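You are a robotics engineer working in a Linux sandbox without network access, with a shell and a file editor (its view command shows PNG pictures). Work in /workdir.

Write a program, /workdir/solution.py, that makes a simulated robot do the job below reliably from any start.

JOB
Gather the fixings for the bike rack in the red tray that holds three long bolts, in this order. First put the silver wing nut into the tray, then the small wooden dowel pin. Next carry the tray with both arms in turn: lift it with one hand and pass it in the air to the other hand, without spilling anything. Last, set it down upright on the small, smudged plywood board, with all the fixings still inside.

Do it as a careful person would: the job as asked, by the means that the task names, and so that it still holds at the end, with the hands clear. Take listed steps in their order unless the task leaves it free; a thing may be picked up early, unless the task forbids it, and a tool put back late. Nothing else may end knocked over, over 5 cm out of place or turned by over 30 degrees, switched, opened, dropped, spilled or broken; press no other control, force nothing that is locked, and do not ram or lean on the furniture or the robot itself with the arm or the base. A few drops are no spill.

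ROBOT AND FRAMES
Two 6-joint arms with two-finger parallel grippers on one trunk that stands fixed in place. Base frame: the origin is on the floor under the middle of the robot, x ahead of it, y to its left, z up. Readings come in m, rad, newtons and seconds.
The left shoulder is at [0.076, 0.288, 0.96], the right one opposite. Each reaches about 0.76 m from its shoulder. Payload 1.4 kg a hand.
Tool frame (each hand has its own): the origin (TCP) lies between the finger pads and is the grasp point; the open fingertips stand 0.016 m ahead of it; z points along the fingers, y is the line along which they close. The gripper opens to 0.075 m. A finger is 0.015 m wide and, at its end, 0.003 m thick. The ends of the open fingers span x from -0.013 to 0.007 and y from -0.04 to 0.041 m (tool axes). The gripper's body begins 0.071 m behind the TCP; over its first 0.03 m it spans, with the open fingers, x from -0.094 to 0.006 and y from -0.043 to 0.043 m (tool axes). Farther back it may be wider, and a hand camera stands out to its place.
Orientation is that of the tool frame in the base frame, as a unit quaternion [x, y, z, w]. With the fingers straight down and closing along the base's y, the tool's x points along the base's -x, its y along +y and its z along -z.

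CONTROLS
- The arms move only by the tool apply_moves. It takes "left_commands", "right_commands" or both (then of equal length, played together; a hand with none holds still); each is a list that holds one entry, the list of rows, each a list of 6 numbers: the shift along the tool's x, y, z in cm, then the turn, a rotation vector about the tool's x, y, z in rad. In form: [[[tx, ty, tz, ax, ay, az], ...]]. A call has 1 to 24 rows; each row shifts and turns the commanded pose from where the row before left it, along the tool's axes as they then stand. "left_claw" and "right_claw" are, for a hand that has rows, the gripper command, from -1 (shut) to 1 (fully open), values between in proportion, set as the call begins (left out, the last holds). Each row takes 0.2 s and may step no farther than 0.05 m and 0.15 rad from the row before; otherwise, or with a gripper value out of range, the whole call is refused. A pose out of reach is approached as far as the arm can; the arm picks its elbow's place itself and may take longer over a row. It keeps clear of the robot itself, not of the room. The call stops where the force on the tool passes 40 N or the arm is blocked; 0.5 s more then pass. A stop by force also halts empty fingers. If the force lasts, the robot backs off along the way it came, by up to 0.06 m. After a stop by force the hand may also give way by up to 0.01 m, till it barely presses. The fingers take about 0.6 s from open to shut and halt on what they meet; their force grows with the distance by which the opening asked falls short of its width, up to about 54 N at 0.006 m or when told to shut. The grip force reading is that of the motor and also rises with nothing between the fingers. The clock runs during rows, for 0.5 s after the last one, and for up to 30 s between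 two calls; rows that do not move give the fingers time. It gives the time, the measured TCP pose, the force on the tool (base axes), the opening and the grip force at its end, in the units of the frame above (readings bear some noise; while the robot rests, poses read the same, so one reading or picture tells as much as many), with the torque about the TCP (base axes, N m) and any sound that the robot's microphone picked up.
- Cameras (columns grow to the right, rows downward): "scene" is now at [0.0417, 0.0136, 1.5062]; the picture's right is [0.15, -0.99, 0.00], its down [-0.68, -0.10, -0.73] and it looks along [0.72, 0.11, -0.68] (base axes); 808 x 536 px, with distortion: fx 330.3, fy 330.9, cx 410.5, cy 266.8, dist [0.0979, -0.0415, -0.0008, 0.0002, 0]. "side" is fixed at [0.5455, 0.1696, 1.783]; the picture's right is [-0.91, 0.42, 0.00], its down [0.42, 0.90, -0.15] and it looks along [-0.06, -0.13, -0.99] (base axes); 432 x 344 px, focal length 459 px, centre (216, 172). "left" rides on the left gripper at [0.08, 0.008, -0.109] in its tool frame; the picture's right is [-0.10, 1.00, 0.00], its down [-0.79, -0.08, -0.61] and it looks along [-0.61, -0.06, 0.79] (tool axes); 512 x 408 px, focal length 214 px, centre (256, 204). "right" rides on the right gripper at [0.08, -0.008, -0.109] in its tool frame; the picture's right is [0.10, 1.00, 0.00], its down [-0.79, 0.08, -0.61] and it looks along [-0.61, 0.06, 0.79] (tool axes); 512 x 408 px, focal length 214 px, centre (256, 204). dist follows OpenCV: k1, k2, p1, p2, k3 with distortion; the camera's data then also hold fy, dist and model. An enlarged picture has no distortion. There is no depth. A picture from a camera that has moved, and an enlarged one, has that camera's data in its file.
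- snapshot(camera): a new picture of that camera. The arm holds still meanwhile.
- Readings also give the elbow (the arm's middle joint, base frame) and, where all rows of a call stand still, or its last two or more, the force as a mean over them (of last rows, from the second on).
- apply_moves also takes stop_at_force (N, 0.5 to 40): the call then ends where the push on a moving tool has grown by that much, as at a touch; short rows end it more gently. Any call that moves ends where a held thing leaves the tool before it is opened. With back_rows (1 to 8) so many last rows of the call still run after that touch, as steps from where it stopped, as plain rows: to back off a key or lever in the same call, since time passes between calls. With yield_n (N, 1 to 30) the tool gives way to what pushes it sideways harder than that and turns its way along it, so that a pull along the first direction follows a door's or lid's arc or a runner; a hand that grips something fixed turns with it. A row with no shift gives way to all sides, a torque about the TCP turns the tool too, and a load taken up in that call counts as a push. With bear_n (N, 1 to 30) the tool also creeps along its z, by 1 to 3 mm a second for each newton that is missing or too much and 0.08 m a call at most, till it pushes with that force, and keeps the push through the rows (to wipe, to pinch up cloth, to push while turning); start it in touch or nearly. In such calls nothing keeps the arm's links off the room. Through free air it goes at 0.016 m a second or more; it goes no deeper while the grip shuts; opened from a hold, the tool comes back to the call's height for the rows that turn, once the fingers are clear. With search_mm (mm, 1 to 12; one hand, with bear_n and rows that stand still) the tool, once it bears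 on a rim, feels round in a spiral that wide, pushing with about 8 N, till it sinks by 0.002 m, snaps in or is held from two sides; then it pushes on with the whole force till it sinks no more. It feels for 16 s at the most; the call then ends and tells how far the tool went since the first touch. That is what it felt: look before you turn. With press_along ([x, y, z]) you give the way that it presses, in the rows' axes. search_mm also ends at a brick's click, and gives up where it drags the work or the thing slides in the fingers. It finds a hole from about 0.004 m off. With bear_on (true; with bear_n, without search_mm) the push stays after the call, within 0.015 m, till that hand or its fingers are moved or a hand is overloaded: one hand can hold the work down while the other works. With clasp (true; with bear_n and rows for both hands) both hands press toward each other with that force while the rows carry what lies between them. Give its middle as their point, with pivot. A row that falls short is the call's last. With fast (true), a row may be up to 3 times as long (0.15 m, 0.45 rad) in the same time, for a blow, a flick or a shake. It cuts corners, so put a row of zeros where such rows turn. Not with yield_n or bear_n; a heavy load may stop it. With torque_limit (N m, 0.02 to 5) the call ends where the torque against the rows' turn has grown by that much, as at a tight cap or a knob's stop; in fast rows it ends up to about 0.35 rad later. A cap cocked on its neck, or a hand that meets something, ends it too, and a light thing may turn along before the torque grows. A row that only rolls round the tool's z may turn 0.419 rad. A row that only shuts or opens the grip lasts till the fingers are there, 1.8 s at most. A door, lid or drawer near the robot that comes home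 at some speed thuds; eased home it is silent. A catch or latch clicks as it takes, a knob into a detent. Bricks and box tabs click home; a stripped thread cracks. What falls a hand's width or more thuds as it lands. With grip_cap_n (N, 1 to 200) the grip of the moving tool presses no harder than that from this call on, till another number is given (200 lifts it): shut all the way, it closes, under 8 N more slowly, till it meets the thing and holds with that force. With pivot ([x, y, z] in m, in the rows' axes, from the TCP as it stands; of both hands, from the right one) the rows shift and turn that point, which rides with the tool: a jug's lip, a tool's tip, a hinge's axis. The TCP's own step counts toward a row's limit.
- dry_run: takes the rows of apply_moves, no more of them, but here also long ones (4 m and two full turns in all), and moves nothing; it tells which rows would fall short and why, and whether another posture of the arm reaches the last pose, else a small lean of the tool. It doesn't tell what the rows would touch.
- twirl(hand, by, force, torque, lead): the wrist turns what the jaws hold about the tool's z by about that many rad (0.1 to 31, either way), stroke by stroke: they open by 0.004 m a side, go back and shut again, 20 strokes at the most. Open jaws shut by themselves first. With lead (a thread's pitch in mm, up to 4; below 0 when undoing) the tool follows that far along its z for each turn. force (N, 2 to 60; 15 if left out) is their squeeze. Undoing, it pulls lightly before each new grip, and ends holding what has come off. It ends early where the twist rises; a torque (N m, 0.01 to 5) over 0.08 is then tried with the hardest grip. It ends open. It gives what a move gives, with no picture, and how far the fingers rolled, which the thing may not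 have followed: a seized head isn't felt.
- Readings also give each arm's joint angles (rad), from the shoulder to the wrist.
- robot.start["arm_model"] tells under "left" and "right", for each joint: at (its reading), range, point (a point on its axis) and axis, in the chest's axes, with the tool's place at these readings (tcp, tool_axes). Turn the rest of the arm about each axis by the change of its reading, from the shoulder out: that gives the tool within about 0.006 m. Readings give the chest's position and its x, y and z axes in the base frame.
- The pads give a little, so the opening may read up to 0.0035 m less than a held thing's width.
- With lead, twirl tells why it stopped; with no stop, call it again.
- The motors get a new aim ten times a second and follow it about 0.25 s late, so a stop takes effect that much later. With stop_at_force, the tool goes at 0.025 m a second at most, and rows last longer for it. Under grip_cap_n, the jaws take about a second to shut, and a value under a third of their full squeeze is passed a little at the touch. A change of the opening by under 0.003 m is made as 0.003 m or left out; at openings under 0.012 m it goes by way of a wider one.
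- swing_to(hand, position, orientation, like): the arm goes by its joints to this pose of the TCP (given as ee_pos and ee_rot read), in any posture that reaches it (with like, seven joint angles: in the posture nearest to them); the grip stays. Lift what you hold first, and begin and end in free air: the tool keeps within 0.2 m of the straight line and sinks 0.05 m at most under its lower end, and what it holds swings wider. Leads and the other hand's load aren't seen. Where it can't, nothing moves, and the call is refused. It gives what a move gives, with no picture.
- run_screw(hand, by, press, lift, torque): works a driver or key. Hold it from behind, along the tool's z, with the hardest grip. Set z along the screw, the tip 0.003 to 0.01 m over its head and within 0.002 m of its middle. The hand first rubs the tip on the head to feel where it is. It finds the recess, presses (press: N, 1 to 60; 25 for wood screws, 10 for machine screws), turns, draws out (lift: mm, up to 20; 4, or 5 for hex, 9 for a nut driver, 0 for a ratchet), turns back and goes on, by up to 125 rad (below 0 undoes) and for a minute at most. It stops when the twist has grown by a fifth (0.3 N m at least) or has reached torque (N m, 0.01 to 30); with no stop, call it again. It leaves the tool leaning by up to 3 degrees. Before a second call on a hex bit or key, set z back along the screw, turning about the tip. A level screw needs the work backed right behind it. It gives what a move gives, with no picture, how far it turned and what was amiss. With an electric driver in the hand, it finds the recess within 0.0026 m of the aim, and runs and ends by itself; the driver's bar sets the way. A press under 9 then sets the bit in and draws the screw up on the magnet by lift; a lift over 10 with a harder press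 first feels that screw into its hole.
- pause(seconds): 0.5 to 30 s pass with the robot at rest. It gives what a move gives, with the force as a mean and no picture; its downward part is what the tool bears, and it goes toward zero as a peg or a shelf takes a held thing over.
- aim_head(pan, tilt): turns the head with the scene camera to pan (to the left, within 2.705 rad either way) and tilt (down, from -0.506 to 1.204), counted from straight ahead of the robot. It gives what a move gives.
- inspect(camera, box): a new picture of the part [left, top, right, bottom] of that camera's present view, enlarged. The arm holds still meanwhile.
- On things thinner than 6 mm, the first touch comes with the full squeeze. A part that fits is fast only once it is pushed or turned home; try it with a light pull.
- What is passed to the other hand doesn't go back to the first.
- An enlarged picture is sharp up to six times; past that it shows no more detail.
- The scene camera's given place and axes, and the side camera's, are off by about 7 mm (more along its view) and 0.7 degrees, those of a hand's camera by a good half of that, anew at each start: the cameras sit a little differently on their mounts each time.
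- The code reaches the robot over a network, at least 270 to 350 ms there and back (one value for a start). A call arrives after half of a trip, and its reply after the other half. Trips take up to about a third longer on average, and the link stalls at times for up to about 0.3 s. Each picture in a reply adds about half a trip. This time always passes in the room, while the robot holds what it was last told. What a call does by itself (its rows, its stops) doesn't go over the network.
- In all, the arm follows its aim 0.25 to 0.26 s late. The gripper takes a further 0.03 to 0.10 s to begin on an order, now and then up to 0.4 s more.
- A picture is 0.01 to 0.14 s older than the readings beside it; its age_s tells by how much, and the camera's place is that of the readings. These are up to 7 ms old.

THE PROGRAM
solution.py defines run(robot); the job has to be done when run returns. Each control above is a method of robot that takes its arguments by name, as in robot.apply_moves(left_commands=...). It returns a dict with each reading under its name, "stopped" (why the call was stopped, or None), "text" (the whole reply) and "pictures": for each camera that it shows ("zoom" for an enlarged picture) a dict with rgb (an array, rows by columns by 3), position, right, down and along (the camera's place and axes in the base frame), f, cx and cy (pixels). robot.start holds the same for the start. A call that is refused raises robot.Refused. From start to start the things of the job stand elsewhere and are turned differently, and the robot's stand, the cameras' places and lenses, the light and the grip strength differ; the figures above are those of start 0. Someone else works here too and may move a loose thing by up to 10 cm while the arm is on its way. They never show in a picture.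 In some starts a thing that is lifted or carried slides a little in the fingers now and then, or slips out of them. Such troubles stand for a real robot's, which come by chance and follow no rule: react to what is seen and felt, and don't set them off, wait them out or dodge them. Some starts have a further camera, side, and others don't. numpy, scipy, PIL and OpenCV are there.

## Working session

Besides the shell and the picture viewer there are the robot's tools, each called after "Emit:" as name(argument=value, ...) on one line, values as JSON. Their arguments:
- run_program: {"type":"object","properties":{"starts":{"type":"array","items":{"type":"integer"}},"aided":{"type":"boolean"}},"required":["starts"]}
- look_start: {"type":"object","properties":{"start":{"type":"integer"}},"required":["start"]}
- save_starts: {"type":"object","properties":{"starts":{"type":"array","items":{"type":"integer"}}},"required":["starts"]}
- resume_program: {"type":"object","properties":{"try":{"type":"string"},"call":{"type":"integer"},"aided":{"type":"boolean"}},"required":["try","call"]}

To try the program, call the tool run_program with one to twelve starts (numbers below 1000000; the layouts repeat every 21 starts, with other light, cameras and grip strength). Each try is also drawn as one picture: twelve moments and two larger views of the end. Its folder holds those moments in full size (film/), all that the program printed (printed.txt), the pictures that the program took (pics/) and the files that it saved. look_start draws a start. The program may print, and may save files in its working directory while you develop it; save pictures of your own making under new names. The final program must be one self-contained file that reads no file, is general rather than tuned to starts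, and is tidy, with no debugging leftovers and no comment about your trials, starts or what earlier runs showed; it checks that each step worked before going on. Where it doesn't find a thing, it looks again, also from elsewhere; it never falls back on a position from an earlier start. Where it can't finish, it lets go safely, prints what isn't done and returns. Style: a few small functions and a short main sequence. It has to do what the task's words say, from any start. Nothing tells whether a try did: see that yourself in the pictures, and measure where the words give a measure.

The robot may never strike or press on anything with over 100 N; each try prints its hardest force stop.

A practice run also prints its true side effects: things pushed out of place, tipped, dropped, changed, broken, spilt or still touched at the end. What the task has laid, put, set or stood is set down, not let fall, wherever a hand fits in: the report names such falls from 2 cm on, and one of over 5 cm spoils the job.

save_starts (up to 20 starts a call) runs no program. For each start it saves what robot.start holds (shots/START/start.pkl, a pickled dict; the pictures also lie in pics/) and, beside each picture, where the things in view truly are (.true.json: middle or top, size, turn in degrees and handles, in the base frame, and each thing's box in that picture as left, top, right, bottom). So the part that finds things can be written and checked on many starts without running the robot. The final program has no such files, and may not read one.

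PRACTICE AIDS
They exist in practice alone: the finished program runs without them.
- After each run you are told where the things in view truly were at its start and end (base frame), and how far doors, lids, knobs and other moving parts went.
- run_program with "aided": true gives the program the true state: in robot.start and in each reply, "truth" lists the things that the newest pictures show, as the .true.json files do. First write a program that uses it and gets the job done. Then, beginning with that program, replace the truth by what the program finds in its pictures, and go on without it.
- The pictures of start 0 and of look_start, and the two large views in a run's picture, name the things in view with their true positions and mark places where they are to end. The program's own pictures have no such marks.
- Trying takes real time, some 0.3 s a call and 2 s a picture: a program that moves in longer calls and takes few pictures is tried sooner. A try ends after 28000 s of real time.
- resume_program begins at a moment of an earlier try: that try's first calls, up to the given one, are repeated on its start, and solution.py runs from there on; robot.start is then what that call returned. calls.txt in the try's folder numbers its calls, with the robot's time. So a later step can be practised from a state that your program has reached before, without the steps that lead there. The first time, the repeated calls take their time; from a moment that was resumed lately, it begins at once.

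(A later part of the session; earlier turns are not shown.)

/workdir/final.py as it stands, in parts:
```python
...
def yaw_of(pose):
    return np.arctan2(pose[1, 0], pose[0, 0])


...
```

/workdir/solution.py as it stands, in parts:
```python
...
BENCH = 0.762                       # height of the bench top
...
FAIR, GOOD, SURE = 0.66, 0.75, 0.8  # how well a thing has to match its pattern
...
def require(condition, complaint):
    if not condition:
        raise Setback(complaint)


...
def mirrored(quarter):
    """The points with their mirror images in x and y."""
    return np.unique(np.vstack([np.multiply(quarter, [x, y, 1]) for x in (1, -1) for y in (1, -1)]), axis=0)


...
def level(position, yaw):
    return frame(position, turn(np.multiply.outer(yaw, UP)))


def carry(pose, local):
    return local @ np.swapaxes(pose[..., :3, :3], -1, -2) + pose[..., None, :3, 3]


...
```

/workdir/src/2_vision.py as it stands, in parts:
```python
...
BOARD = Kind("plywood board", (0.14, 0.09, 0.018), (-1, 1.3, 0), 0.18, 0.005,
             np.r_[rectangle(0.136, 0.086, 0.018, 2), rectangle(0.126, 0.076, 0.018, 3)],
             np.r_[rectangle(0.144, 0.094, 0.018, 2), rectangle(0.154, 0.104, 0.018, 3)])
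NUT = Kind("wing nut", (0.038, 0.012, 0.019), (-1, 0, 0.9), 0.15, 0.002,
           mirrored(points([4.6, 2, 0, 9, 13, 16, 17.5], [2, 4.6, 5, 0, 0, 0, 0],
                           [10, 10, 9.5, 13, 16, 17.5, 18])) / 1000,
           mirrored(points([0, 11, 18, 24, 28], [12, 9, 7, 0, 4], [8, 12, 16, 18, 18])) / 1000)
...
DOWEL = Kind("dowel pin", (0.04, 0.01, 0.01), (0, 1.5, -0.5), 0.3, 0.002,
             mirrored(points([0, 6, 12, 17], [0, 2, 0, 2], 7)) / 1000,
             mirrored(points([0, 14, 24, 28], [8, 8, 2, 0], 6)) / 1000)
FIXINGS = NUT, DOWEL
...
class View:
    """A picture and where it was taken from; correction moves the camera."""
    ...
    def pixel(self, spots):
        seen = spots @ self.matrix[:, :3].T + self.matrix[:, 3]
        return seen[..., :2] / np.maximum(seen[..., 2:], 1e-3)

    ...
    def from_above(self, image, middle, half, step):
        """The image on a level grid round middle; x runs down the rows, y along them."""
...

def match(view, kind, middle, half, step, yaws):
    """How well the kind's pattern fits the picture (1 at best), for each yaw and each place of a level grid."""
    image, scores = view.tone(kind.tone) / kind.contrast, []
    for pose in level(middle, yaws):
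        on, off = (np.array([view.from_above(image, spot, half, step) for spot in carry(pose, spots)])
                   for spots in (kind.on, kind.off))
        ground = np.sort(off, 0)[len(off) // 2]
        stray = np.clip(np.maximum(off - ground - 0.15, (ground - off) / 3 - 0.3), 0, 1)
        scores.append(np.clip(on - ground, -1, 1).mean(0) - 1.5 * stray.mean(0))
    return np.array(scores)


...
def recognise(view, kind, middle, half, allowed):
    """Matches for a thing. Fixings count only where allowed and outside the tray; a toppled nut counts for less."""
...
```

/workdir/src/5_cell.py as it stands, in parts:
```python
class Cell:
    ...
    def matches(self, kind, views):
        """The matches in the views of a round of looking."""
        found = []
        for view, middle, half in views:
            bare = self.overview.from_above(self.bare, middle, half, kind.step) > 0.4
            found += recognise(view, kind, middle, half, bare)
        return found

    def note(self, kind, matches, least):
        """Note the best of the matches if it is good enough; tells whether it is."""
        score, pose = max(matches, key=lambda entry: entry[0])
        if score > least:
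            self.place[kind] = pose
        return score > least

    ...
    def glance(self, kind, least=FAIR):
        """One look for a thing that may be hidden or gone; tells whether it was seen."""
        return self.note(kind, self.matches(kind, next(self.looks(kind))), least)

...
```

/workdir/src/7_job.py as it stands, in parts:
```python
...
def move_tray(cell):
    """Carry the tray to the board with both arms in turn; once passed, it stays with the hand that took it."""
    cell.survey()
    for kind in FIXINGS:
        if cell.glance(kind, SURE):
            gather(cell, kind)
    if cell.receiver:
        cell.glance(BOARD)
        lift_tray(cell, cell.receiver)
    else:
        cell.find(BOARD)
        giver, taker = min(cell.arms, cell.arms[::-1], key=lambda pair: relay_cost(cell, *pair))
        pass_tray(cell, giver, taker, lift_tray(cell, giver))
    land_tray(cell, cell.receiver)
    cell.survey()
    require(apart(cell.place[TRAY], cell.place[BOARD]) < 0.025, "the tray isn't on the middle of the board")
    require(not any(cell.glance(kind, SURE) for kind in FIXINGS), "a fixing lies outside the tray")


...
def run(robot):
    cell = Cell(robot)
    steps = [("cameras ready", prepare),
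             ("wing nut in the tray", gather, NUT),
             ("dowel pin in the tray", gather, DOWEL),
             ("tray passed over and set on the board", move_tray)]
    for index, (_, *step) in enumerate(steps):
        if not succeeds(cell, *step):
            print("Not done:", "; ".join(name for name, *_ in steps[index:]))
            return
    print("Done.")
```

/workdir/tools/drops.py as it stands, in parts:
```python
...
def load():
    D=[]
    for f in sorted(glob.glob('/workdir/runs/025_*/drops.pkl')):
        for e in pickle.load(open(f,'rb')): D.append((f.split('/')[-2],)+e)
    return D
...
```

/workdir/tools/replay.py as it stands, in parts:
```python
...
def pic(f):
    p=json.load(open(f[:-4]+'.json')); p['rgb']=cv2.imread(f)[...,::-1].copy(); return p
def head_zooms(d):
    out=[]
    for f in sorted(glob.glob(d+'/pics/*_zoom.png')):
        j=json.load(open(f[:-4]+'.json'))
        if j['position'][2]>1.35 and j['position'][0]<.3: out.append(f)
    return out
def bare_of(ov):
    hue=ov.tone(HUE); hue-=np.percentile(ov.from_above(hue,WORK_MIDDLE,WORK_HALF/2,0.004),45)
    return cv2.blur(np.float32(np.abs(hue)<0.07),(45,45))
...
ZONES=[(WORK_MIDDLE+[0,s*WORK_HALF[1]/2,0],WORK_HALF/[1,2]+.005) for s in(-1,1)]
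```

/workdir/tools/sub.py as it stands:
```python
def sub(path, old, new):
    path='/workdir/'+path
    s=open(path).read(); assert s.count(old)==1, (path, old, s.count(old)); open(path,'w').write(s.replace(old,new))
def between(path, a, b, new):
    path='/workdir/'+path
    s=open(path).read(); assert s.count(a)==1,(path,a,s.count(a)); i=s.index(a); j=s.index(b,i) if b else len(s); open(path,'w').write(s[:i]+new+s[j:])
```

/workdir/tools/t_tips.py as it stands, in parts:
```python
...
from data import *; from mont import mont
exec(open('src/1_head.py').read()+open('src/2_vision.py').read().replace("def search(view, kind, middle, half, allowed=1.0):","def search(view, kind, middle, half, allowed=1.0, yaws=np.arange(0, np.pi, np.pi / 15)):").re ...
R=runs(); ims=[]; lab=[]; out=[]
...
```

View /workdir/runs/032_start90/film.png

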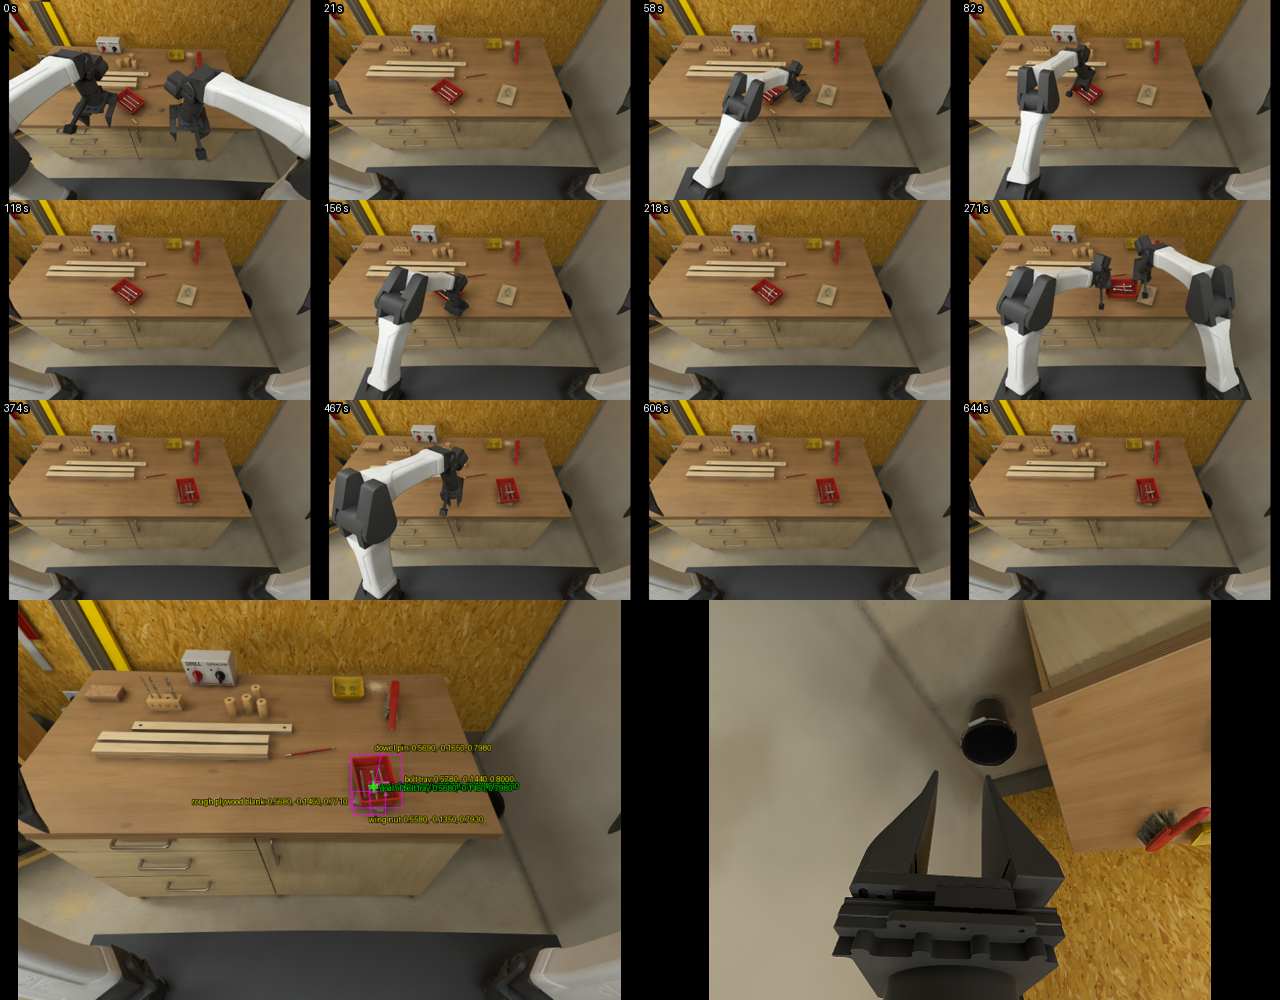

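```bash
cd /workdir; ls runs/032_start90 runs/032_start90/pics | head -150; grep -n "inspect\|snapshot" runs/032_start90/calls.txt | cut -c1-160 | sed -n 1,200p | tail -120; cat tools/replay.py
```

```text
runs/032_start90:
calls.txt
film
film.png
pics
printed.txt
solution.py

runs/032_start90/pics:
000_left.json
000_left.png
000_right.json
000_right.png
000_scene.json
000_scene.png
000_side.json
000_side.png
003_zoom.json
003_zoom.png
007_zoom.json
007_zoom.png
010_scene.json
010_scene.png
011_zoom.json
011_zoom.png
012_zoom.json
012_zoom.png
013_zoom.json
013_zoom.png
014_zoom.json
014_zoom.png
015_zoom.json
015_zoom.png
017_zoom.json
017_zoom.png
021_left.json
021_left.png
026_left.json
026_left.png
032_left.json
032_left.png
063_left.json
063_left.png
097_zoom.json
097_zoom.png
098_zoom.json
098_zoom.png
099_zoom.json
099_zoom.png
100_zoom.json
100_zoom.png
101_zoom.json
101_zoom.png
103_zoom.json
103_zoom.png
104_zoom.json
104_zoom.png
105_zoom.json
105_zoom.png
109_left.json
109_left.png
115_left.json
115_left.png
119_left.json
119_left.png
143_left.json
143_left.png
173_zoom.json
173_zoom.png
174_zoom.json
174_zoom.png
175_zoom.json
175_zoom.png
176_zoom.json
176_zoom.png
177_zoom.json
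177_zoom.png
178_zoom.json
178_zoom.png
179_zoom.json
179_zoom.png
180_zoom.json
180_zoom.png
181_zoom.json
181_zoom.png
182_zoom.json
182_zoom.png
187_left.json
187_left.png
189_left.json
189_left.png
219_left.json
219_left.png
220_zoom.json
220_zoom.png
224_left.json
224_left.png
225_zoom.json
225_zoom.png
226_right.json
226_right.png
228_right.json
228_right.png
247_zoom.json
247_zoom.png
254_right.json
254_right.png
255_zoom.json
255_zoom.png
260_zoom.json
260_zoom.png
261_right.json
261_right.png
262_zoom.json
262_zoom.png
264_zoom.json
264_zoom.png
278_zoom.json
278_zoom.png
279_zoom.json
279_zoom.png
292_zoom.json
292_zoom.png
293_zoom.json
293_zoom.png
294_zoom.json
294_zoom.png
295_zoom.json
295_zoom.png
296_zoom.json
296_zoom.png
297_zoom.json
297_zoom.png
299_zoom.json
299_zoom.png
302_zoom.json
302_zoom.png
303_zoom.json
303_zoom.png
304_zoom.json
304_zoom.png
305_zoom.json
305_zoom.png
306_zoom.json
306_zoom.png
307_zoom.json
307_zoom.png
308_zoom.json
308_zoom.png
309_zoom.json
255:255 347.1 s inspect
256:256 348.9 s inspect
257:257 349.6 s inspect
258:258 350.2 s inspect
259:259 350.8 s inspect
260:260 354.5 s inspect
261:261 355.1 s inspect
264:264 358.6 s inspect
265:265 359.4 s inspect
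266:266 360.0 s inspect
267:267 360.5 s inspect
268:268 364.0 s inspect
269:269 364.5 s inspect
270:270 366.1 s inspect
271:271 367.0 s inspect
272:272 367.6 s inspect
273:273 368.1 s inspect
274:274 370.3 s inspect
275:275 370.8 s inspect
276:276 371.3 s inspect
277:277 371.9 s inspect
278:278 372.4 s inspect
279:279 373.0 s inspect
280:280 373.5 s inspect
281:281 374.1 s inspect
282:282 377.1 s snapshot
283:283 377.6 s inspect
284:284 378.1 s inspect
287:287 383.0 s snapshot
289:289 386.4 s snapshot
292:292 395.5 s snapshot
294:294 399.0 s snapshot
298:298 405.9 s snapshot
300:300 409.2 s snapshot
304:304 420.1 s snapshot
307:307 424.5 s snapshot
311:311 432.0 s inspect
312:312 432.8 s inspect
313:313 433.3 s inspect
314:314 433.9 s inspect
315:315 437.1 s inspect
316:316 437.6 s inspect
317:317 439.1 s inspect
318:318 439.9 s inspect
319:319 440.6 s inspect
320:320 441.2 s inspect
321:321 443.4 s inspect
322:322 443.9 s inspect
323:323 444.4 s inspect
324:324 445.0 s inspect
325:325 445.5 s inspect
326:326 446.1 s inspect
327:327 446.6 s inspect
328:328 447.2 s inspect
329:329 449.9 s inspect
330:330 450.4 s inspect
333:333 455.2 s snapshot
335:335 458.6 s snapshot
338:338 467.6 s snapshot
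340:340 471.0 s snapshot
344:344 477.9 s snapshot
346:346 481.2 s snapshot
350:350 492.1 s snapshot
353:353 496.5 s snapshot
357:357 504.1 s inspect
358:358 505.0 s inspect
359:359 505.7 s inspect
360:360 506.2 s inspect
361:361 509.5 s inspect
362:362 510.0 s inspect
363:363 511.4 s inspect
364:364 512.2 s inspect
365:365 512.9 s inspect
366:366 513.4 s inspect
367:367 515.4 s inspect
368:368 515.9 s inspect
369:369 516.5 s inspect
370:370 517.0 s inspect
371:371 517.5 s inspect
372:372 518.1 s inspect
373:373 518.6 s inspect
374:374 519.2 s inspect
375:375 522.0 s inspect
376:376 522.5 s inspect
379:379 527.5 s snapshot
381:381 530.9 s snapshot
384:384 540.1 s snapshot
386:386 543.5 s snapshot
389:389 549.5 s snapshot
391:391 552.8 s snapshot
395:395 563.7 s snapshot
398:398 568.1 s snapshot
402:402 575.8 s inspect
403:403 576.6 s inspect
404:404 577.2 s inspect
405:405 577.7 s inspect
406:406 581.3 s inspect
407:407 581.8 s inspect
408:408 583.5 s inspect
409:409 584.2 s inspect
410:410 584.9 s inspect
411:411 585.4 s inspect
412:412 587.5 s inspect
413:413 588.1 s inspect
414:414 588.5 s inspect
415:415 589.1 s inspect
416:416 589.6 s inspect
417:417 590.1 s inspect
418:418 590.6 s inspect
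419:419 591.1 s inspect
420:420 593.8 s inspect
421:421 594.2 s inspect
423:423 598.0 s snapshot
425:425 601.5 s snapshot
428:428 610.5 s snapshot
430:430 613.8 s snapshot
434:434 620.7 s snapshot
436:436 624.0 s snapshot
439:439 633.8 s snapshot
441:441 637.1 s snapshot
import sys; sys.path.insert(0,'/workdir')
import pickle, glob, json, re, numpy as np, cv2
from final import *
def pic(f):
    p=json.load(open(f[:-4]+'.json')); p['rgb']=cv2.imread(f)[...,::-1].copy(); return p
def head_zooms(d):
    out=[]
    for f in sorted(glob.glob(d+'/pics/*_zoom.png')):
        j=json.load(open(f[:-4]+'.json'))
        if j['position'][2]>1.35 and j['position'][0]<.3: out.append(f)
    return out
def bare_of(ov):
    hue=ov.tone(HUE); hue-=np.percentile(ov.from_above(hue,WORK_MIDDLE,WORK_HALF/2,0.004),45)
    return cv2.blur(np.float32(np.abs(hue)<0.07),(45,45))
def first_truth(d):
    T={}
    for l in open(d+'/trace.txt'):
        m=re.match(r'\s+TRUTH (.*) (\[.*\]) (\S+) (\S+)',l)
        if m and m[1] not in T: T[m[1]]=(eval(m[2]),float(m[3]),float(m[4]))
    return T
ZONES=[(WORK_MIDDLE+[0,s*WORK_HALF[1]/2,0],WORK_HALF/[1,2]+.005) for s in(-1,1)]
```

```bash
cd /workdir; cat > /tmp/r.py <<'EOF'
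import sys; sys.path.insert(0,'/workdir/tools')
from replay import *
d='runs/032_start90'
fs=head_zooms(d)
for f in fs:
    n=int(f.split('/')[-1][:3])
    if 278<=n<=312:
        p=pic(f); print(n,p['rgb'].shape,round(p['f']),round(p['cx']),round(p['cy']))
ov=View(pic(d+'/pics/292_zoom.png')); bare=bare_of(ov)
for n in (294,295,296,297):
    v=View(pic(d+f'/pics/{n}_zoom.png'))
    for m,h in ZONES:
        px=v.pixel(m)
        if not (0<px[0]<v.log.shape[1]) or abs(px[0]/v.log.shape[1]-.5)>.25: continue
        for k in FIXINGS:
            al=ov.from_above(bare,m,h,k.step)>.4
            for s,p in recognise(v,k,m,h,al):
                print(n,k.name,round(s,2),p[:3,3].round(3),round(np.degrees(yaw_of(p))),v.pixel(p[:3,3]).round())
EOF
python3 /tmp/r.py
```

```text
278 (539, 808, 3) 1377 153 265
279 (539, 808, 3) 2143 14 359
292 (539, 808, 3) 1377 153 265
293 (539, 808, 3) 602 405 250
294 (539, 808, 3) 2437 -16 402
295 (539, 808, 3) 1156 44 237
296 (539, 808, 3) 1156 771 237
297 (539, 808, 3) 1150 46 236
299 (539, 808, 3) 1150 768 236
302 (539, 808, 3) 602 405 250
303 (539, 808, 3) 2437 -16 402
304 (539, 808, 3) 1156 44 237
305 (539, 808, 3) 1156 771 237
306 (539, 808, 3) 1150 46 236
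307 (539, 808, 3) 1150 768 236
308 (539, 808, 3) 602 405 250
309 (539, 808, 3) 2437 -16 402
310 (539, 808, 3) 1150 46 236
311 (539, 808, 3) 1150 768 236
312 (539, 808, 3) 1342 -215 100
295 wing nut 0.69 [ 0.525 -0.095  0.762] 22 [168. 265.]
295 wing nut 0.58 [ 0.529 -0.091  0.762] 19 [163. 261.]
295 dowel pin 0.82 [ 0.512 -0.153  0.762] 80 [245. 280.]
296 wing nut 0.67 [0.724 0.122 0.762] 142 [628.  74.]
296 wing nut 0.75 [0.78  0.219 0.762] 88 [524.  28.]
296 dowel pin 0.59 [0.752 0.196 0.762] 1 [546.  51.]
297 wing nut 0.7 [ 0.525 -0.095  0.762] 23 [169. 264.]
297 wing nut 0.58 [ 0.529 -0.091  0.762] 18 [164. 259.]
297 dowel pin 0.82 [ 0.512 -0.153  0.762] 83 [246. 279.]
```

```bash
cd /workdir; python3 - <<'EOF'
import cv2, numpy as np
a=cv2.imread('runs/032_start90/pics/294_zoom.png'); b=cv2.imread('runs/032_start90/pics/297_zoom.png')
cv2.circle(b,(246,279),22,(0,255,0),1)
cv2.imwrite('/tmp/m.png',np.hstack([a,b]))
EOF
```

```text
(no output)
```

View /tmp/m.png

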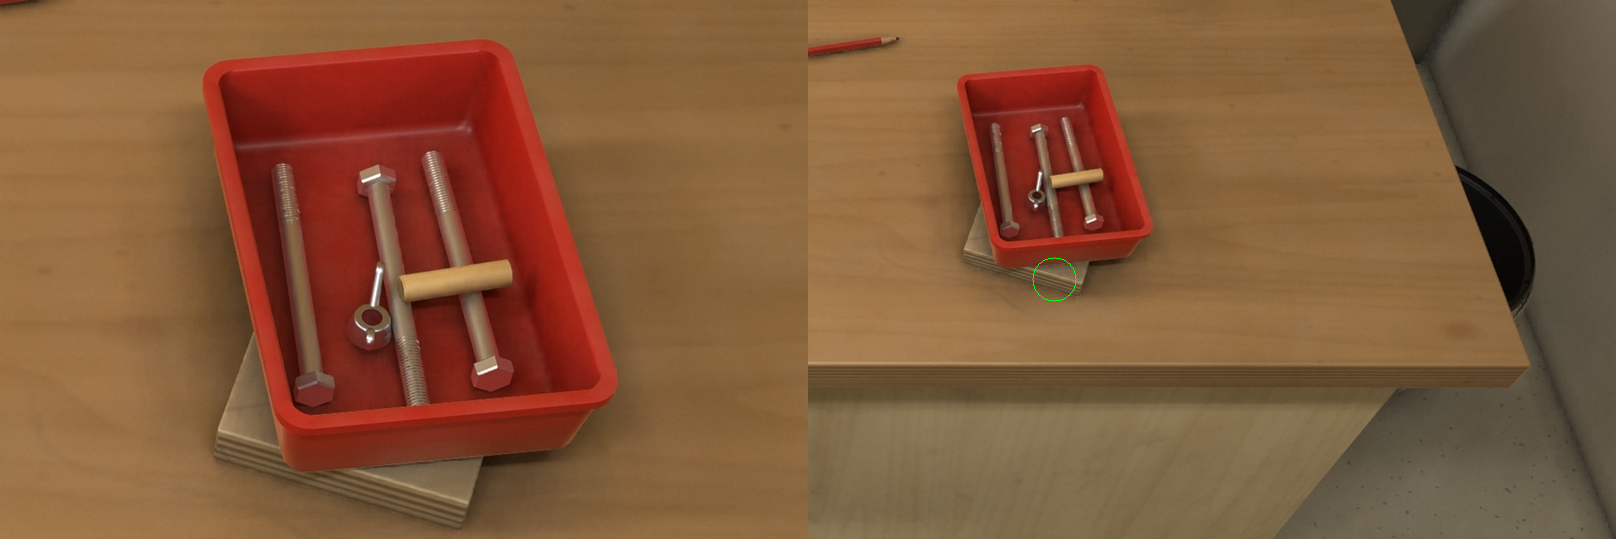

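```bash
cd /workdir; cat > /tmp/e.py <<'EOF'
from sub import *
sub("src/2_vision.py", '''def match(view, kind, middle, half, step, yaws):
''', '''def box_mask(view, kind, pose):
    """Mask of what a box-shaped thing covers in a view."""
    corners = view.pixel(carry(pose, mirrored(np.multiply(kind.size, [[0.5, 0.5, 0], [0.5, 0.5, 1]]))))
    return cv2.fillConvexPoly(np.zeros(view.log.shape[:2], np.uint8), cv2.convexHull(np.int32(corners)), 1)


def match(view, kind, middle, half, step, yaws):
''')
between("src/5_cell.py", '''        """The matches in the views of a round of looking."""''', '''    def note(''', '''        """The matches in the views of a round of looking; fixings are sought on the bare bench, off the board."""
        bare, found = self.bare, []
        if BOARD in self.place:
            bare = bare * (box_mask(self.overview, BOARD, self.place[BOARD]) == 0)
        for view, middle, half in views:
            found += recognise(view, kind, middle, half, self.overview.from_above(bare, middle, half, kind.step) > 0.4)
        return found

''')
sub("src/7_job.py", '''    require(not any(cell.glance(kind, SURE) for kind in FIXINGS), "a fixing lies outside the tray")
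''', '''

def check_fixings(cell):
    for kind in FIXINGS:
        require(not cell.glance(kind, SURE), f"the {kind.name} lies outside the tray")
''')
sub("src/7_job.py", '''             ("tray passed over and set on the board", move_tray)]
''', '''             ("tray passed over and set on the board", move_tray),
             ("all fixings still inside", check_fixings)]
''')
EOF
cd tools; PYTHONPATH=. python3 /tmp/e.py; cd ..; ./build.sh clean; awk 'length>120 {print FILENAME": "FNR": "length}' solution.py
cat > /tmp/r.py <<'EOF'
import sys; sys.path.insert(0,'/workdir/tools')
from replay import *
import re
# last survey + glances of each try, with the board's true place masked
B={84:(.628,-.113,-136),85:(.594,-.179,-136),86:(.543,-.076,-3),87:(.509,-.27,-71),88:(.496,-.163,-8),89:(.583,-.113,-50),90:(.568,-.145,160),91:(.494,-.114,148),92:(.557,-.278,47),93:(.63,-.046,-110),94:(.574,-.201,-51)}
for s,(x,y,a) in B.items():
    d=f'runs/032_start{s}'
    fs=head_zooms(d)
    if s==90: fs=[f for f in fs if int(f.split('/')[-1][:3])<=299]
    ov=View(pic(fs[-6])); bare0=bare_of(ov)
    out=[]
    for masked in (0,1):
        bare=bare0*(box_mask(ov,BOARD,level([x,y,BENCH],np.radians(a)))==0) if masked else bare0
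        for k,ff in ((NUT,fs[-4:-2]),(DOWEL,fs[-2:])):
            best=[]
            for f,(m,h) in zip(ff,ZONES):
                best+=recognise(View(pic(f)),k,m,h,ov.from_above(bare,m,h,k.step)>.4)
            sc,p=max(best,key=lambda e:e[0]); out.append(f'{k.name[:4]} {sc:.2f} {p[:2,3].round(2)}')
    print(s,round(ov.picture['f']),' | '.join(out))
EOF
python3 /tmp/r.py
```

```text
1093 final.py
84 601 wing 0.67 [0.71 0.23] | dowe 0.63 [ 0.64 -0.04] | wing 0.67 [0.71 0.23] | dowe 0.61 [ 0.44 -0.37]
85 601 wing 0.64 [0.65 0.16] | dowe 0.65 [ 0.52 -0.18] | wing 0.64 [0.65 0.16] | dowe 0.65 [ 0.52 -0.18]
86 601 wing 0.75 [ 0.49 -0.05] | dowe 0.66 [ 0.5  -0.05] | wing 0.69 [0.77 0.11] | dowe 0.66 [0.46 0.43]
87 602 wing 0.69 [ 0.5  -0.48] | dowe 0.57 [0.78 0.27] | wing 0.69 [ 0.5  -0.48] | dowe 0.57 [0.78 0.27]
88 602 wing 0.67 [0.71 0.17] | dowe 0.58 [0.74 0.22] | wing 0.67 [0.71 0.17] | dowe 0.58 [0.74 0.22]
89 602 wing 0.63 [ 0.58 -0.48] | dowe 0.62 [0.79 0.33] | wing 0.63 [ 0.58 -0.48] | dowe 0.62 [0.79 0.33]
90 602 wing 0.69 [ 0.53 -0.1 ] | dowe 0.82 [ 0.51 -0.15] | wing 0.67 [0.72 0.12] | dowe 0.60 [0.75 0.2 ]
91 601 wing 0.70 [0.67 0.22] | dowe 0.62 [0.74 0.41] | wing 0.70 [0.67 0.22] | dowe 0.62 [0.74 0.41]
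92 602 wing 0.65 [0.65 0.16] | dowe 0.62 [0.78 0.3 ] | wing 0.65 [0.65 0.16] | dowe 0.62 [0.78 0.3 ]
93 602 wing 0.63 [0.77 0.13] | dowe 0.61 [0.46 0.44] | wing 0.63 [0.77 0.13] | dowe 0.61 [0.46 0.44]
94 601 wing 0.67 [0.66 0.22] | dowe 0.62 [0.77 0.36] | wing 0.67 [0.66 0.22] | dowe 0.62 [0.77 0.36]
```

Emit:
run_program(starts=[95,96,97,98,99,100,101,102,103,104], aided=false)

```text
start 95: the program ran to its end; ended at 381 s after 285 calls; force stops 0; side effects: none; picture: runs/033_start95/film.png
truly, at the start (base frame, m): wing nut middle [0.543, 0.11, 0.772], turned 65.0 degrees; bolt tray middle [0.525, 0.307, 0.782], turned -127.0 degrees; dowel pin middle [0.505, 0.082, 0.767], turned 81.0 degrees; rough plywood blank middle [0.492, -0.063, 0.771], turned 27.0 degrees; long bolt middle [0.501, 0.322, 0.773], turned -127.0 degrees; long bolt middle [0.526, 0.309, 0.773], turned 53.0 degrees; long bolt middle [0.546, 0.288, 0.773], turned -127.0 degrees
truly, at the end (base frame, m): wing nut middle [0.501, -0.032, 0.793], turned 28.0 degrees; bolt tray middle [0.49, -0.061, 0.8], turned -152.0 degrees; dowel pin middle [0.48, -0.073, 0.796], turned 120.0 degrees; rough plywood blank middle [0.493, -0.063, 0.771], turned 26.0 degrees; plywood strip middle [0.681, 0.546, 0.784], turned -90.0 degrees; plywood strip middle [0.681, 0.547, 0.769], turned -90.0 degrees
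truly, parts that move: bench cupboard door turns from 0 (shut) to 105 (open) degrees: 0 at the start, 0 to 0 on the way, 0 at the end; top bench drawer slides from 0 (shut) to 400 (open) mm: 0 at the start, 0 to 0 on the way, 0 at the end
Done.

start 96: the program ran to its end; ended at 418 s after 300 calls; force stops 0; side effects: none; picture: runs/033_start96/film.png
truly, at the start (base frame, m): wing nut middle [0.543, -0.012, 0.772], turned 8.0 degrees; bolt tray middle [0.605, 0.214, 0.782], turned 95.0 degrees; dowel pin middle [0.465, 0.225, 0.767], turned -31.0 degrees; rough plywood blank middle [0.5, -0.274, 0.771], turned -143.0 degrees; long bolt middle [0.577, 0.214, 0.773], turned 96.0 degrees; long bolt middle [0.605, 0.212, 0.773], turned -84.0 degrees; long bolt middle [0.633, 0.219, 0.773], turned 96.0 degrees
truly, at the end (base frame, m): wing nut middle [0.495, -0.3, 0.794], turned -67.0 degrees; bolt tray middle [0.504, -0.275, 0.8], turned 36.0 degrees; dowel pin middle [0.527, -0.24, 0.798], turned -63.0 degrees; rough plywood blank middle [0.5, -0.274, 0.771], turned -143.0 degrees; long bolt middle [0.524, -0.3, 0.791], turned 36.0 degrees; long bolt middle [0.5, -0.277, 0.791], turned -144.0 degrees; long bolt middle [0.49, -0.252, 0.791], turned 37.0 degrees
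truly, parts that move: bench cupboard door turns from 0 (shut) to 105 (open) degrees: 0 at the start, 0 to 0 on the way, 0 at the end; top bench drawer slides from 0 (shut) to 400 (open) mm: 0 at the start, 0 to 0 on the way, 0 at the end
Setback: the dowel pin is no longer where it was
Done.

start 97: the program ran to its end; ended at 374 s after 297 calls; force stops 0; side effects: none; picture: runs/033_start97/film.png
truly, at the start (base frame, m): wing nut middle [0.407, 0.059, 0.772], turned 4.0 degrees; bolt tray middle [0.528, 0.351, 0.782], turned -75.0 degrees; dowel pin middle [0.426, 0.214, 0.767], turned 146.0 degrees; rough plywood blank middle [0.43, -0.123, 0.771], turned 78.0 degrees; long bolt middle [0.502, 0.341, 0.773], turned -75.0 degrees; long bolt middle [0.527, 0.353, 0.773], turned 105.0 degrees; long bolt middle [0.556, 0.356, 0.773], turned -75.0 degrees
truly, at the end (base frame, m): wing nut middle [0.443, -0.146, 0.793], turned -55.0 degrees; bolt tray middle [0.436, -0.123, 0.8], turned -103.0 degrees; dowel pin middle [0.42, -0.134, 0.798], turned 145.0 degrees; rough plywood blank middle [0.43, -0.123, 0.771], turned 78.0 degrees; plywood strip middle [0.665, 0.675, 0.784], turned -90.0 degrees; plywood strip middle [0.665, 0.676, 0.769], turned -90.0 degrees
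truly, parts that move: top bench drawer slides from 0 (shut) to 400 (open) mm: 0 at the start, 0 to 0 on the way, 0 at the end; bench cupboard door turns from 0 (shut) to 105 (open) degrees: 0 at the start, 0 to 0 on the way, 0 at the end
Done.

start 98: the program ran to its end; ended at 443 s after 330 calls; force stops 0; side effects: none; picture: runs/033_start98/film.png
truly, at the start (base frame, m): wing nut middle [0.575, -0.058, 0.772], turned -55.0 degrees; bolt tray middle [0.528, 0.114, 0.782], turned 0.0 degrees; dowel pin middle [0.471, 0.2, 0.767], turned 159.0 degrees; rough plywood blank middle [0.636, -0.23, 0.771], turned -86.0 degrees; long bolt middle [0.53, 0.142, 0.773], turned 0.0 degrees; long bolt middle [0.526, 0.114, 0.773], turned -180.0 degrees; long bolt middle [0.53, 0.086, 0.773], turned 0.0 degrees
truly, at the end (base frame, m): wing nut middle [0.652, -0.211, 0.793], turned -58.0 degrees; bolt tray middle [0.638, -0.229, 0.8], turned -77.0 degrees; dowel pin middle [0.63, -0.252, 0.789], turned 91.0 degrees; rough plywood blank middle [0.636, -0.23, 0.771], turned -86.0 degrees
truly, parts that move: bench cupboard door turns from 0 (shut) to 105 (open) degrees: 0 at the start, 0 to 0 on the way, 0 at the end
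Setback: the dowel pin is no longer where it was
Done.

start 99: the program ran to its end; ended at 347 s after 263 calls; force stops 0; side effects: none; picture: runs/033_start99/film.png
truly, at the start (base frame, m): wing nut middle [0.465, 0.072, 0.772], turned 63.0 degrees; bolt tray middle [0.58, 0.164, 0.782], turned -104.0 degrees; dowel pin middle [0.449, 0.222, 0.767], turned 73.0 degrees; rough plywood blank middle [0.533, -0.188, 0.771], turned -107.0 degrees; long bolt middle [0.552, 0.168, 0.773], turned -104.0 degrees; long bolt middle [0.581, 0.166, 0.773], turned 76.0 degrees; long bolt middle [0.607, 0.155, 0.773], turned -104.0 degrees
truly, at the end (base frame, m): wing nut middle [0.523, -0.155, 0.793], turned 133.0 degrees; bolt tray middle [0.535, -0.187, 0.8], turned -107.0 degrees; dowel pin middle [0.558, -0.171, 0.795], turned 24.0 degrees; rough plywood blank middle [0.533, -0.188, 0.771], turned -107.0 degrees
truly, parts that move: bench cupboard door turns from 0 (shut) to 105 (open) degrees: 0 at the start, 0 to 0 on the way, 0 at the end; top bench drawer slides from 0 (shut) to 400 (open) mm: 0 at the start, 0 to 0 on the way, 0 at the end
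Done.

start 100: the program ran to its end; ended at 396 s after 301 calls; force stops 0; side effects: none; picture: runs/033_start100/film.png
truly, at the start (base frame, m): wing nut middle [0.588, 0.138, 0.772], turned -124.0 degrees; bolt tray middle [0.579, 0.284, 0.782], turned -64.0 degrees; dowel pin middle [0.467, 0.234, 0.767], turned -83.0 degrees; rough plywood blank middle [0.586, -0.107, 0.771], turned 56.0 degrees; long bolt middle [0.555, 0.27, 0.773], turned -64.0 degrees; long bolt middle [0.578, 0.286, 0.773], turned 116.0 degrees; long bolt middle [0.605, 0.294, 0.773], turned -64.0 degrees
truly, at the end (base frame, m): wing nut middle [0.588, -0.134, 0.793], turned 150.0 degrees; bolt tray middle [0.587, -0.105, 0.8], turned -123.0 degrees; dowel pin middle [0.604, -0.069, 0.796], turned -35.0 degrees; rough plywood blank middle [0.586, -0.107, 0.771], turned 56.0 degrees
truly, parts that move: top bench drawer slides from 0 (shut) to 400 (open) mm: 0 at the start, 0 to 0 on the way, 0 at the end; bench cupboard door turns from 0 (shut) to 105 (open) degrees: 0 at the start, 0 to 0 on the way, 0 at the end
Done.

start 101: the program ran to its end; ended at 435 s after 338 calls; force stops 0; side effects: none; picture: runs/033_start101/film.png
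truly, at the start (base frame, m): wing nut middle [0.517, 0.092, 0.772], turned -70.0 degrees; bolt tray middle [0.664, 0.182, 0.782], turned -96.0 degrees; dowel pin middle [0.511, 0.21, 0.767], turned 1.0 degrees; rough plywood blank middle [0.658, -0.207, 0.771], turned 43.0 degrees; long bolt middle [0.636, 0.182, 0.773], turned -96.0 degrees; long bolt middle [0.664, 0.184, 0.773], turned 84.0 degrees
truly, at the end (base frame, m): wing nut middle [0.671, -0.182, 0.793], turned -56.0 degrees; bolt tray middle [0.663, -0.209, 0.8], turned -138.0 degrees; dowel pin middle [0.659, -0.237, 0.795], turned -66.0 degrees; rough plywood blank middle [0.658, -0.207, 0.771], turned 43.0 degrees
truly, parts that move: bench cupboard door turns from 0 (shut) to 105 (open) degrees: 0 at the start, 0 to 0 on the way, 0 at the end; top bench drawer slides from 0 (shut) to 400 (open) mm: 0 at the start, 0 to 0 on the way, 0 at the end
Setback: the left hand missed the wing nut
Done.

start 102: the program ran to its end; ended at 477 s after 352 calls; force stops 0; side effects: none; picture: runs/033_start102/film.png
truly, at the start (base frame, m): wing nut middle [0.485, -0.04, 0.772], turned -93.0 degrees; bolt tray middle [0.591, 0.16, 0.782], turned 121.0 degrees; dowel pin middle [0.439, 0.017, 0.767], turned -110.0 degrees; rough plywood blank middle [0.54, -0.323, 0.771], turned -30.0 degrees; long bolt middle [0.566, 0.148, 0.773], turned 121.0 degrees; long bolt middle [0.592, 0.158, 0.773], turned -59.0 degrees; long bolt middle [0.614, 0.176, 0.773], turned 121.0 degrees
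truly, at the end (base frame, m): wing nut middle [0.556, -0.346, 0.793], turned -111.0 degrees; bolt tray middle [0.544, -0.326, 0.8], turned -10.0 degrees; dowel pin middle [0.571, -0.318, 0.789], turned 158.0 degrees; rough plywood blank middle [0.54, -0.323, 0.771], turned -30.0 degrees; long bolt middle [0.54, -0.359, 0.791], turned -18.0 degrees; long bolt middle [0.543, -0.323, 0.791], turned 162.0 degrees; long bolt middle [0.557, -0.288, 0.791], turned -5.0 degrees
truly, parts that move: bench cupboard door turns from 0 (shut) to 105 (open) degrees: 0 at the start, 0 to 0 on the way, 0 at the end
Setback: the left hand missed the dowel pin
Setback: the dowel pin is no longer where it was
Done.

start 103: the program ran to its end; ended at 371 s after 282 calls; force stops 0; side effects: none; picture: runs/033_start103/film.png
truly, at the start (base frame, m): wing nut middle [0.497, 0.273, 0.772], turned 99.0 degrees; bolt tray middle [0.592, 0.115, 0.782], turned -168.0 degrees; dowel pin middle [0.514, 0.364, 0.767], turned -14.0 degrees; rough plywood blank middle [0.648, -0.106, 0.771], turned -19.0 degrees; long bolt middle [0.584, 0.142, 0.773], turned -168.0 degrees; long bolt middle [0.594, 0.115, 0.773], turned 12.0 degrees; long bolt middle [0.595, 0.087, 0.773], turned -168.0 degrees
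truly, at the end (base frame, m): wing nut middle [0.638, -0.084, 0.793], turned -17.0 degrees; bolt tray middle [0.652, -0.103, 0.8], turned 160.0 degrees; dowel pin middle [0.651, -0.112, 0.789], turned -25.0 degrees; rough plywood blank middle [0.648, -0.106, 0.771], turned -19.0 degrees
truly, parts that move: top bench drawer slides from 0 (shut) to 400 (open) mm: 0 at the start, 0 to 0 on the way, 0 at the end; bench cupboard door turns from 0 (shut) to 105 (open) degrees: 0 at the start, 0 to 0 on the way, 0 at the end
Done.

start 104: the program ran to its end; ended at 391 s after 296 calls; force stops 0; side effects: none; picture: runs/033_start104/film.png
truly, at the start (base frame, m): wing nut middle [0.536, 0.082, 0.772], turned -27.0 degrees; bolt tray middle [0.448, 0.343, 0.782], turned 67.0 degrees; dowel pin middle [0.503, 0.177, 0.767], turned -147.0 degrees; rough plywood blank middle [0.425, -0.151, 0.771], turned -100.0 degrees; long bolt middle [0.423, 0.356, 0.773], turned 67.0 degrees; long bolt middle [0.447, 0.341, 0.773], turned -113.0 degrees; long bolt middle [0.475, 0.334, 0.773], turned 67.0 degrees
truly, at the end (base frame, m): wing nut middle [0.408, -0.164, 0.793], turned 73.0 degrees; bolt tray middle [0.434, -0.151, 0.8], turned 80.0 degrees; dowel pin middle [0.447, -0.131, 0.798], turned -166.0 degrees; rough plywood blank middle [0.425, -0.151, 0.771], turned -100.0 degrees; long bolt middle [0.393, -0.141, 0.791], turned 81.0 degrees; long bolt middle [0.439, -0.155, 0.791], turned -99.0 degrees; long bolt middle [0.462, -0.154, 0.791], turned 79.0 degrees; plywood strip middle [0.665, 0.612, 0.784], turned -90.0 degrees
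truly, parts that move: top bench drawer slides from 0 (shut) to 400 (open) mm: 0 at the start, 0 to 0 on the way, 0 at the end; bench cupboard door turns from 0 (shut) to 105 (open) degrees: 0 at the start, 0 to 0 on the way, 0 at the end
Done.
```

```bash
cd /workdir; cat > tools/ends.py <<'EOF'
import sys; sys.path.insert(0,'/workdir/tools')
from replay import *
tiles=[]
for d in sorted(glob.glob(f'/workdir/runs/{sys.argv[1]}_start*'),key=lambda s:int(s.split('start')[-1])):
    fs=head_zooms(d)
    ovs=[i for i,f in enumerate(fs) if json.load(open(f[:-4]+'.json'))['f']<700]
    im=cv2.resize(cv2.imread(fs[ovs[-1]+1])[:,100:-100],None,fx=.62,fy=.62,interpolation=cv2.INTER_AREA)
    im=cv2.resize(im,(376,334))
    cv2.putText(im,d.split('start')[-1],(5,22),0,.8,(255,255,255),2); tiles.append(im)
while len(tiles)%4: tiles.append(tiles[0]*0)
cv2.imwrite('/tmp/ends.png',np.vstack([np.hstack(tiles[i:i+4]) for i in range(0,len(tiles),4)]))
EOF
python3 tools/ends.py 033; for s in 101 102 96 98; do echo $s; ls runs/033_start$s/pics | grep "left.png\|right.png" | tr '\n' ' '; echo; done; ls runs/032_start84/pics | grep "left.png\|right.png" | tr '\n' ' '; cat tools/mont.py
```

```text
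101
000_left.png 000_right.png 021_left.png 027_left.png 032_left.png 080_left.png 086_left.png 091_left.png 117_left.png 171_left.png 177_left.png 181_left.png 207_left.png 261_left.png 263_left.png 290_left.png 295_left.png 297_right.png 300_right.png 332_right.png 341_right.png 
102
000_left.png 000_right.png 021_left.png 027_left.png 034_left.png 063_left.png 111_left.png 118_left.png 122_left.png 161_left.png 167_left.png 172_left.png 194_left.png 199_left.png 204_left.png 226_left.png 277_left.png 279_left.png 304_left.png 307_left.png 314_left.png 316_right.png 318_right.png 347_right.png 358_right.png 
96
000_left.png 000_right.png 021_left.png 030_left.png 033_left.png 059_left.png 108_left.png 114_left.png 118_left.png 140_left.png 145_left.png 150_left.png 174_left.png 219_left.png 222_left.png 251_left.png 255_left.png 262_left.png 264_right.png 267_right.png 295_right.png 306_right.png 
98
000_left.png 000_right.png 023_right.png 028_right.png 034_right.png 078_right.png 138_left.png 143_left.png 149_left.png 171_left.png 176_left.png 181_left.png 205_left.png 253_left.png 256_left.png 280_left.png 288_left.png 290_right.png 293_right.png 322_right.png 331_right.png 
000_left.png 000_right.png 021_left.png 026_left.png 030_left.png 077_left.png 083_left.png 087_left.png 114_left.png 158_left.png 163_left.png 166_left.png 189_left.png 233_left.png 235_left.png 264_left.png 268_left.png 274_left.png 276_right.png 278_right.png 305_right.png 311_right.png 344_right.png 349_right.png import sys,cv2,numpy as np
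def mont(files,out,cols,scale=1,labels=None):
    ims=[cv2.imread(f) if isinstance(f,str) else f for f in files]
    ims=[cv2.resize(i,None,fx=scale,fy=scale,interpolation=cv2.INTER_AREA if scale<1 else cv2.INTER_CUBIC) for i in ims]
    h=max(i.shape[0] for i in ims); w=max(i.shape[1] for i in ims)
    rows=(len(ims)+cols-1)//cols
    M=np.zeros((rows*h,cols*w,3),np.uint8)
    for k,i in enumerate(ims):
        r,c=divmod(k,cols); M[r*h:r*h+i.shape[0],c*w:c*w+i.shape[1]]=i
        lab=labels[k] if labels else (files[k][-28:] if isinstance(files[k],str) else str(k))
        cv2.putText(M,lab,(c*w+3,r*h+14),0,0.45,(0,255,255),1)
    cv2.imwrite(out,M)
if __name__=='__main__':
    mont(sys.argv[4:],sys.argv[1],int(sys.argv[2]),float(sys.argv[3]))
```

View /tmp/ends.png

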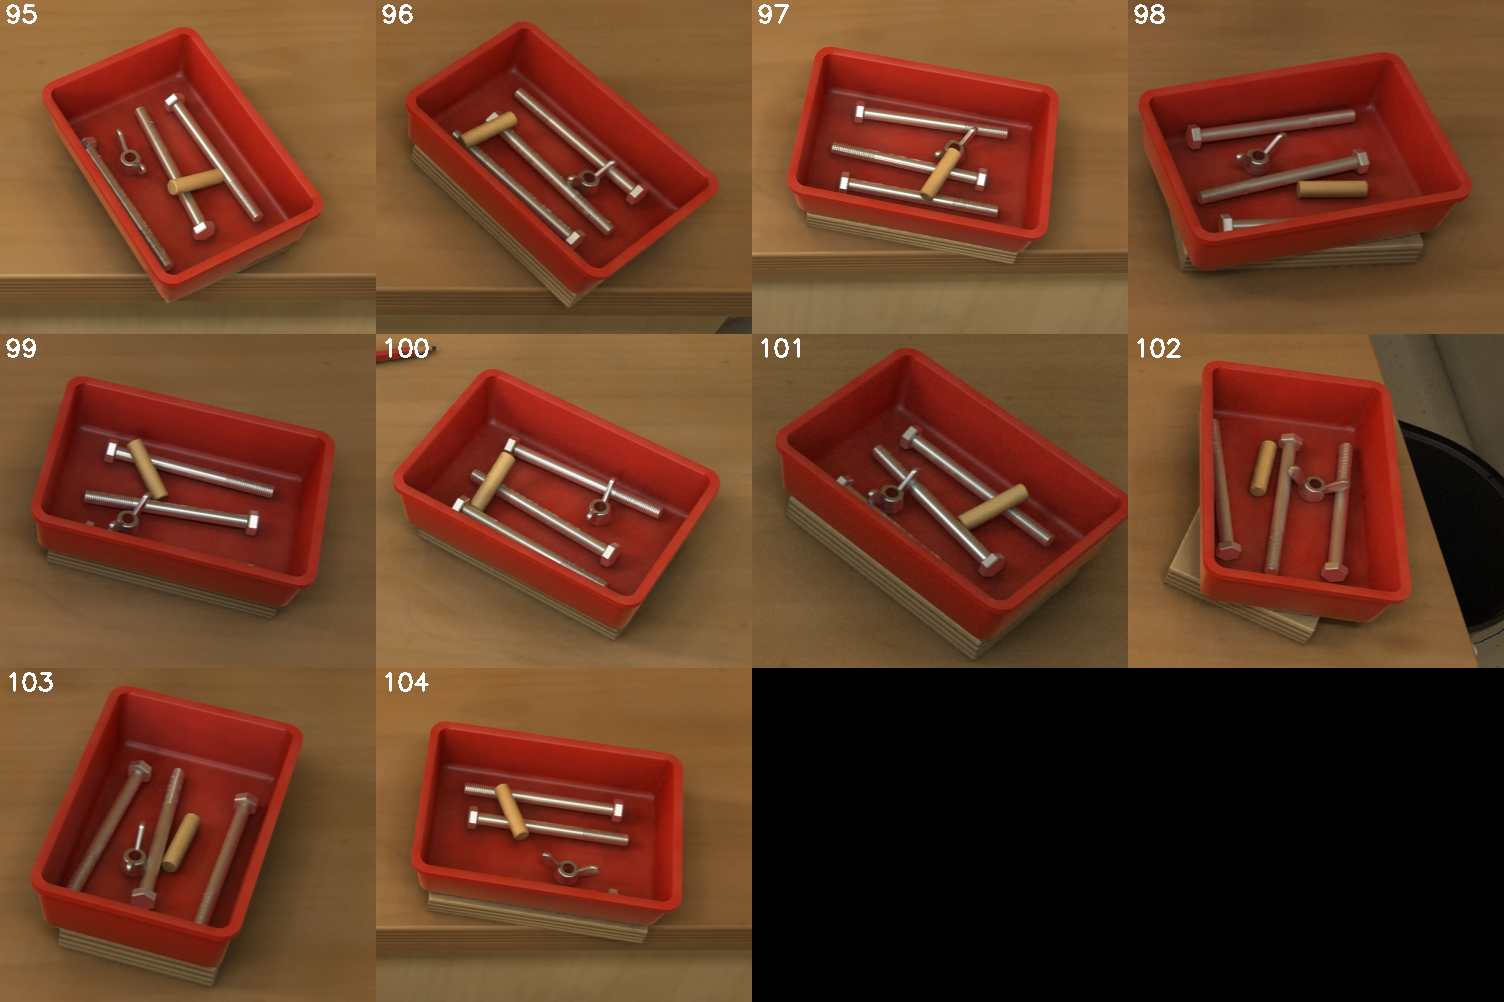

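```bash
cd /workdir; R=runs/033_start; python3 tools/mont.py /tmp/m.png 4 0.75 ${R}101/pics/027_left.png ${R}101/pics/032_left.png ${R}101/pics/086_left.png ${R}101/pics/091_left.png runs/032_start84/pics/026_left.png runs/032_start84/pics/030_left.png runs/032_start84/pics/083_left.png runs/032_start84/pics/087_left.png ${R}102/pics/118_left.png ${R}102/pics/122_left.png ${R}102/pics/167_left.png ${R}102/pics/172_left.png
cat > /tmp/r.py <<'EOF'
import sys; sys.path.insert(0,'/workdir/tools')
from replay import *
for d,kind in (('runs/033_start101',NUT),('runs/032_start84',NUT),('runs/033_start102',DOWEL),('runs/033_start96',DOWEL),('runs/033_start98',DOWEL)):
    print(d); last=None
    for f in head_zooms(d):
        p=pic(f)
        if p['f']<700: ov=View(p); bare=bare_of(ov); continue
        if not 1100<p['f']<1200: continue
        v=View(p); m,h=ZONES[int(p['cx']>400)]
        sc,q=max(recognise(v,kind,m,h,ov.from_above(bare,m,h,kind.step)>.4),key=lambda e:e[0])
        if sc>.76:
            t=(tuple(q[:2,3].round(3)),round(np.degrees(yaw_of(q))))
            print('  ',f[-12:-9],round(sc,2),q[:2,3].round(3),t[1])
EOF
python3 /tmp/r.py
```

```text
runs/033_start101
   014 0.96 [0.521 0.093] 110
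   017 0.97 [0.521 0.093] 109
   073 0.91 [0.544 0.038] 112
   076 0.94 [0.544 0.038] 110
runs/032_start84
   014 0.88 [0.614 0.086] 129
   017 0.85 [0.614 0.086] 129
   070 0.88 [0.609 0.034] 135
   073 0.9 [0.609 0.034] 134
runs/033_start102
   013 1.0 [0.434 0.009] 74
   014 0.98 [0.434 0.009] 72
   015 1.0 [0.434 0.009] 74
   017 0.99 [0.434 0.008] 72
   101 1.0 [0.434 0.009] 74
   102 0.98 [0.434 0.009] 73
   106 0.99 [0.434 0.008] 72
   107 0.99 [0.434 0.009] 72
   156 0.98 [ 0.483 -0.044] 73
   189 0.99 [ 0.483 -0.044] 73
   392 0.78 [ 0.464 -0.322] 75
   394 0.82 [ 0.464 -0.321] 75
runs/033_start96
   014 0.9 [0.46  0.211] 149
   017 0.9 [0.46  0.211] 149
   099 0.9 [0.46  0.211] 150
   104 0.91 [0.46  0.211] 149
   135 0.93 [0.472 0.125] 147
runs/033_start98
   014 0.79 [0.469 0.198] 161
   017 0.8 [0.469 0.198] 161
   129 0.82 [0.469 0.198] 160
   134 0.83 [0.469 0.198] 160
   167 0.86 [0.524 0.202] 163
```

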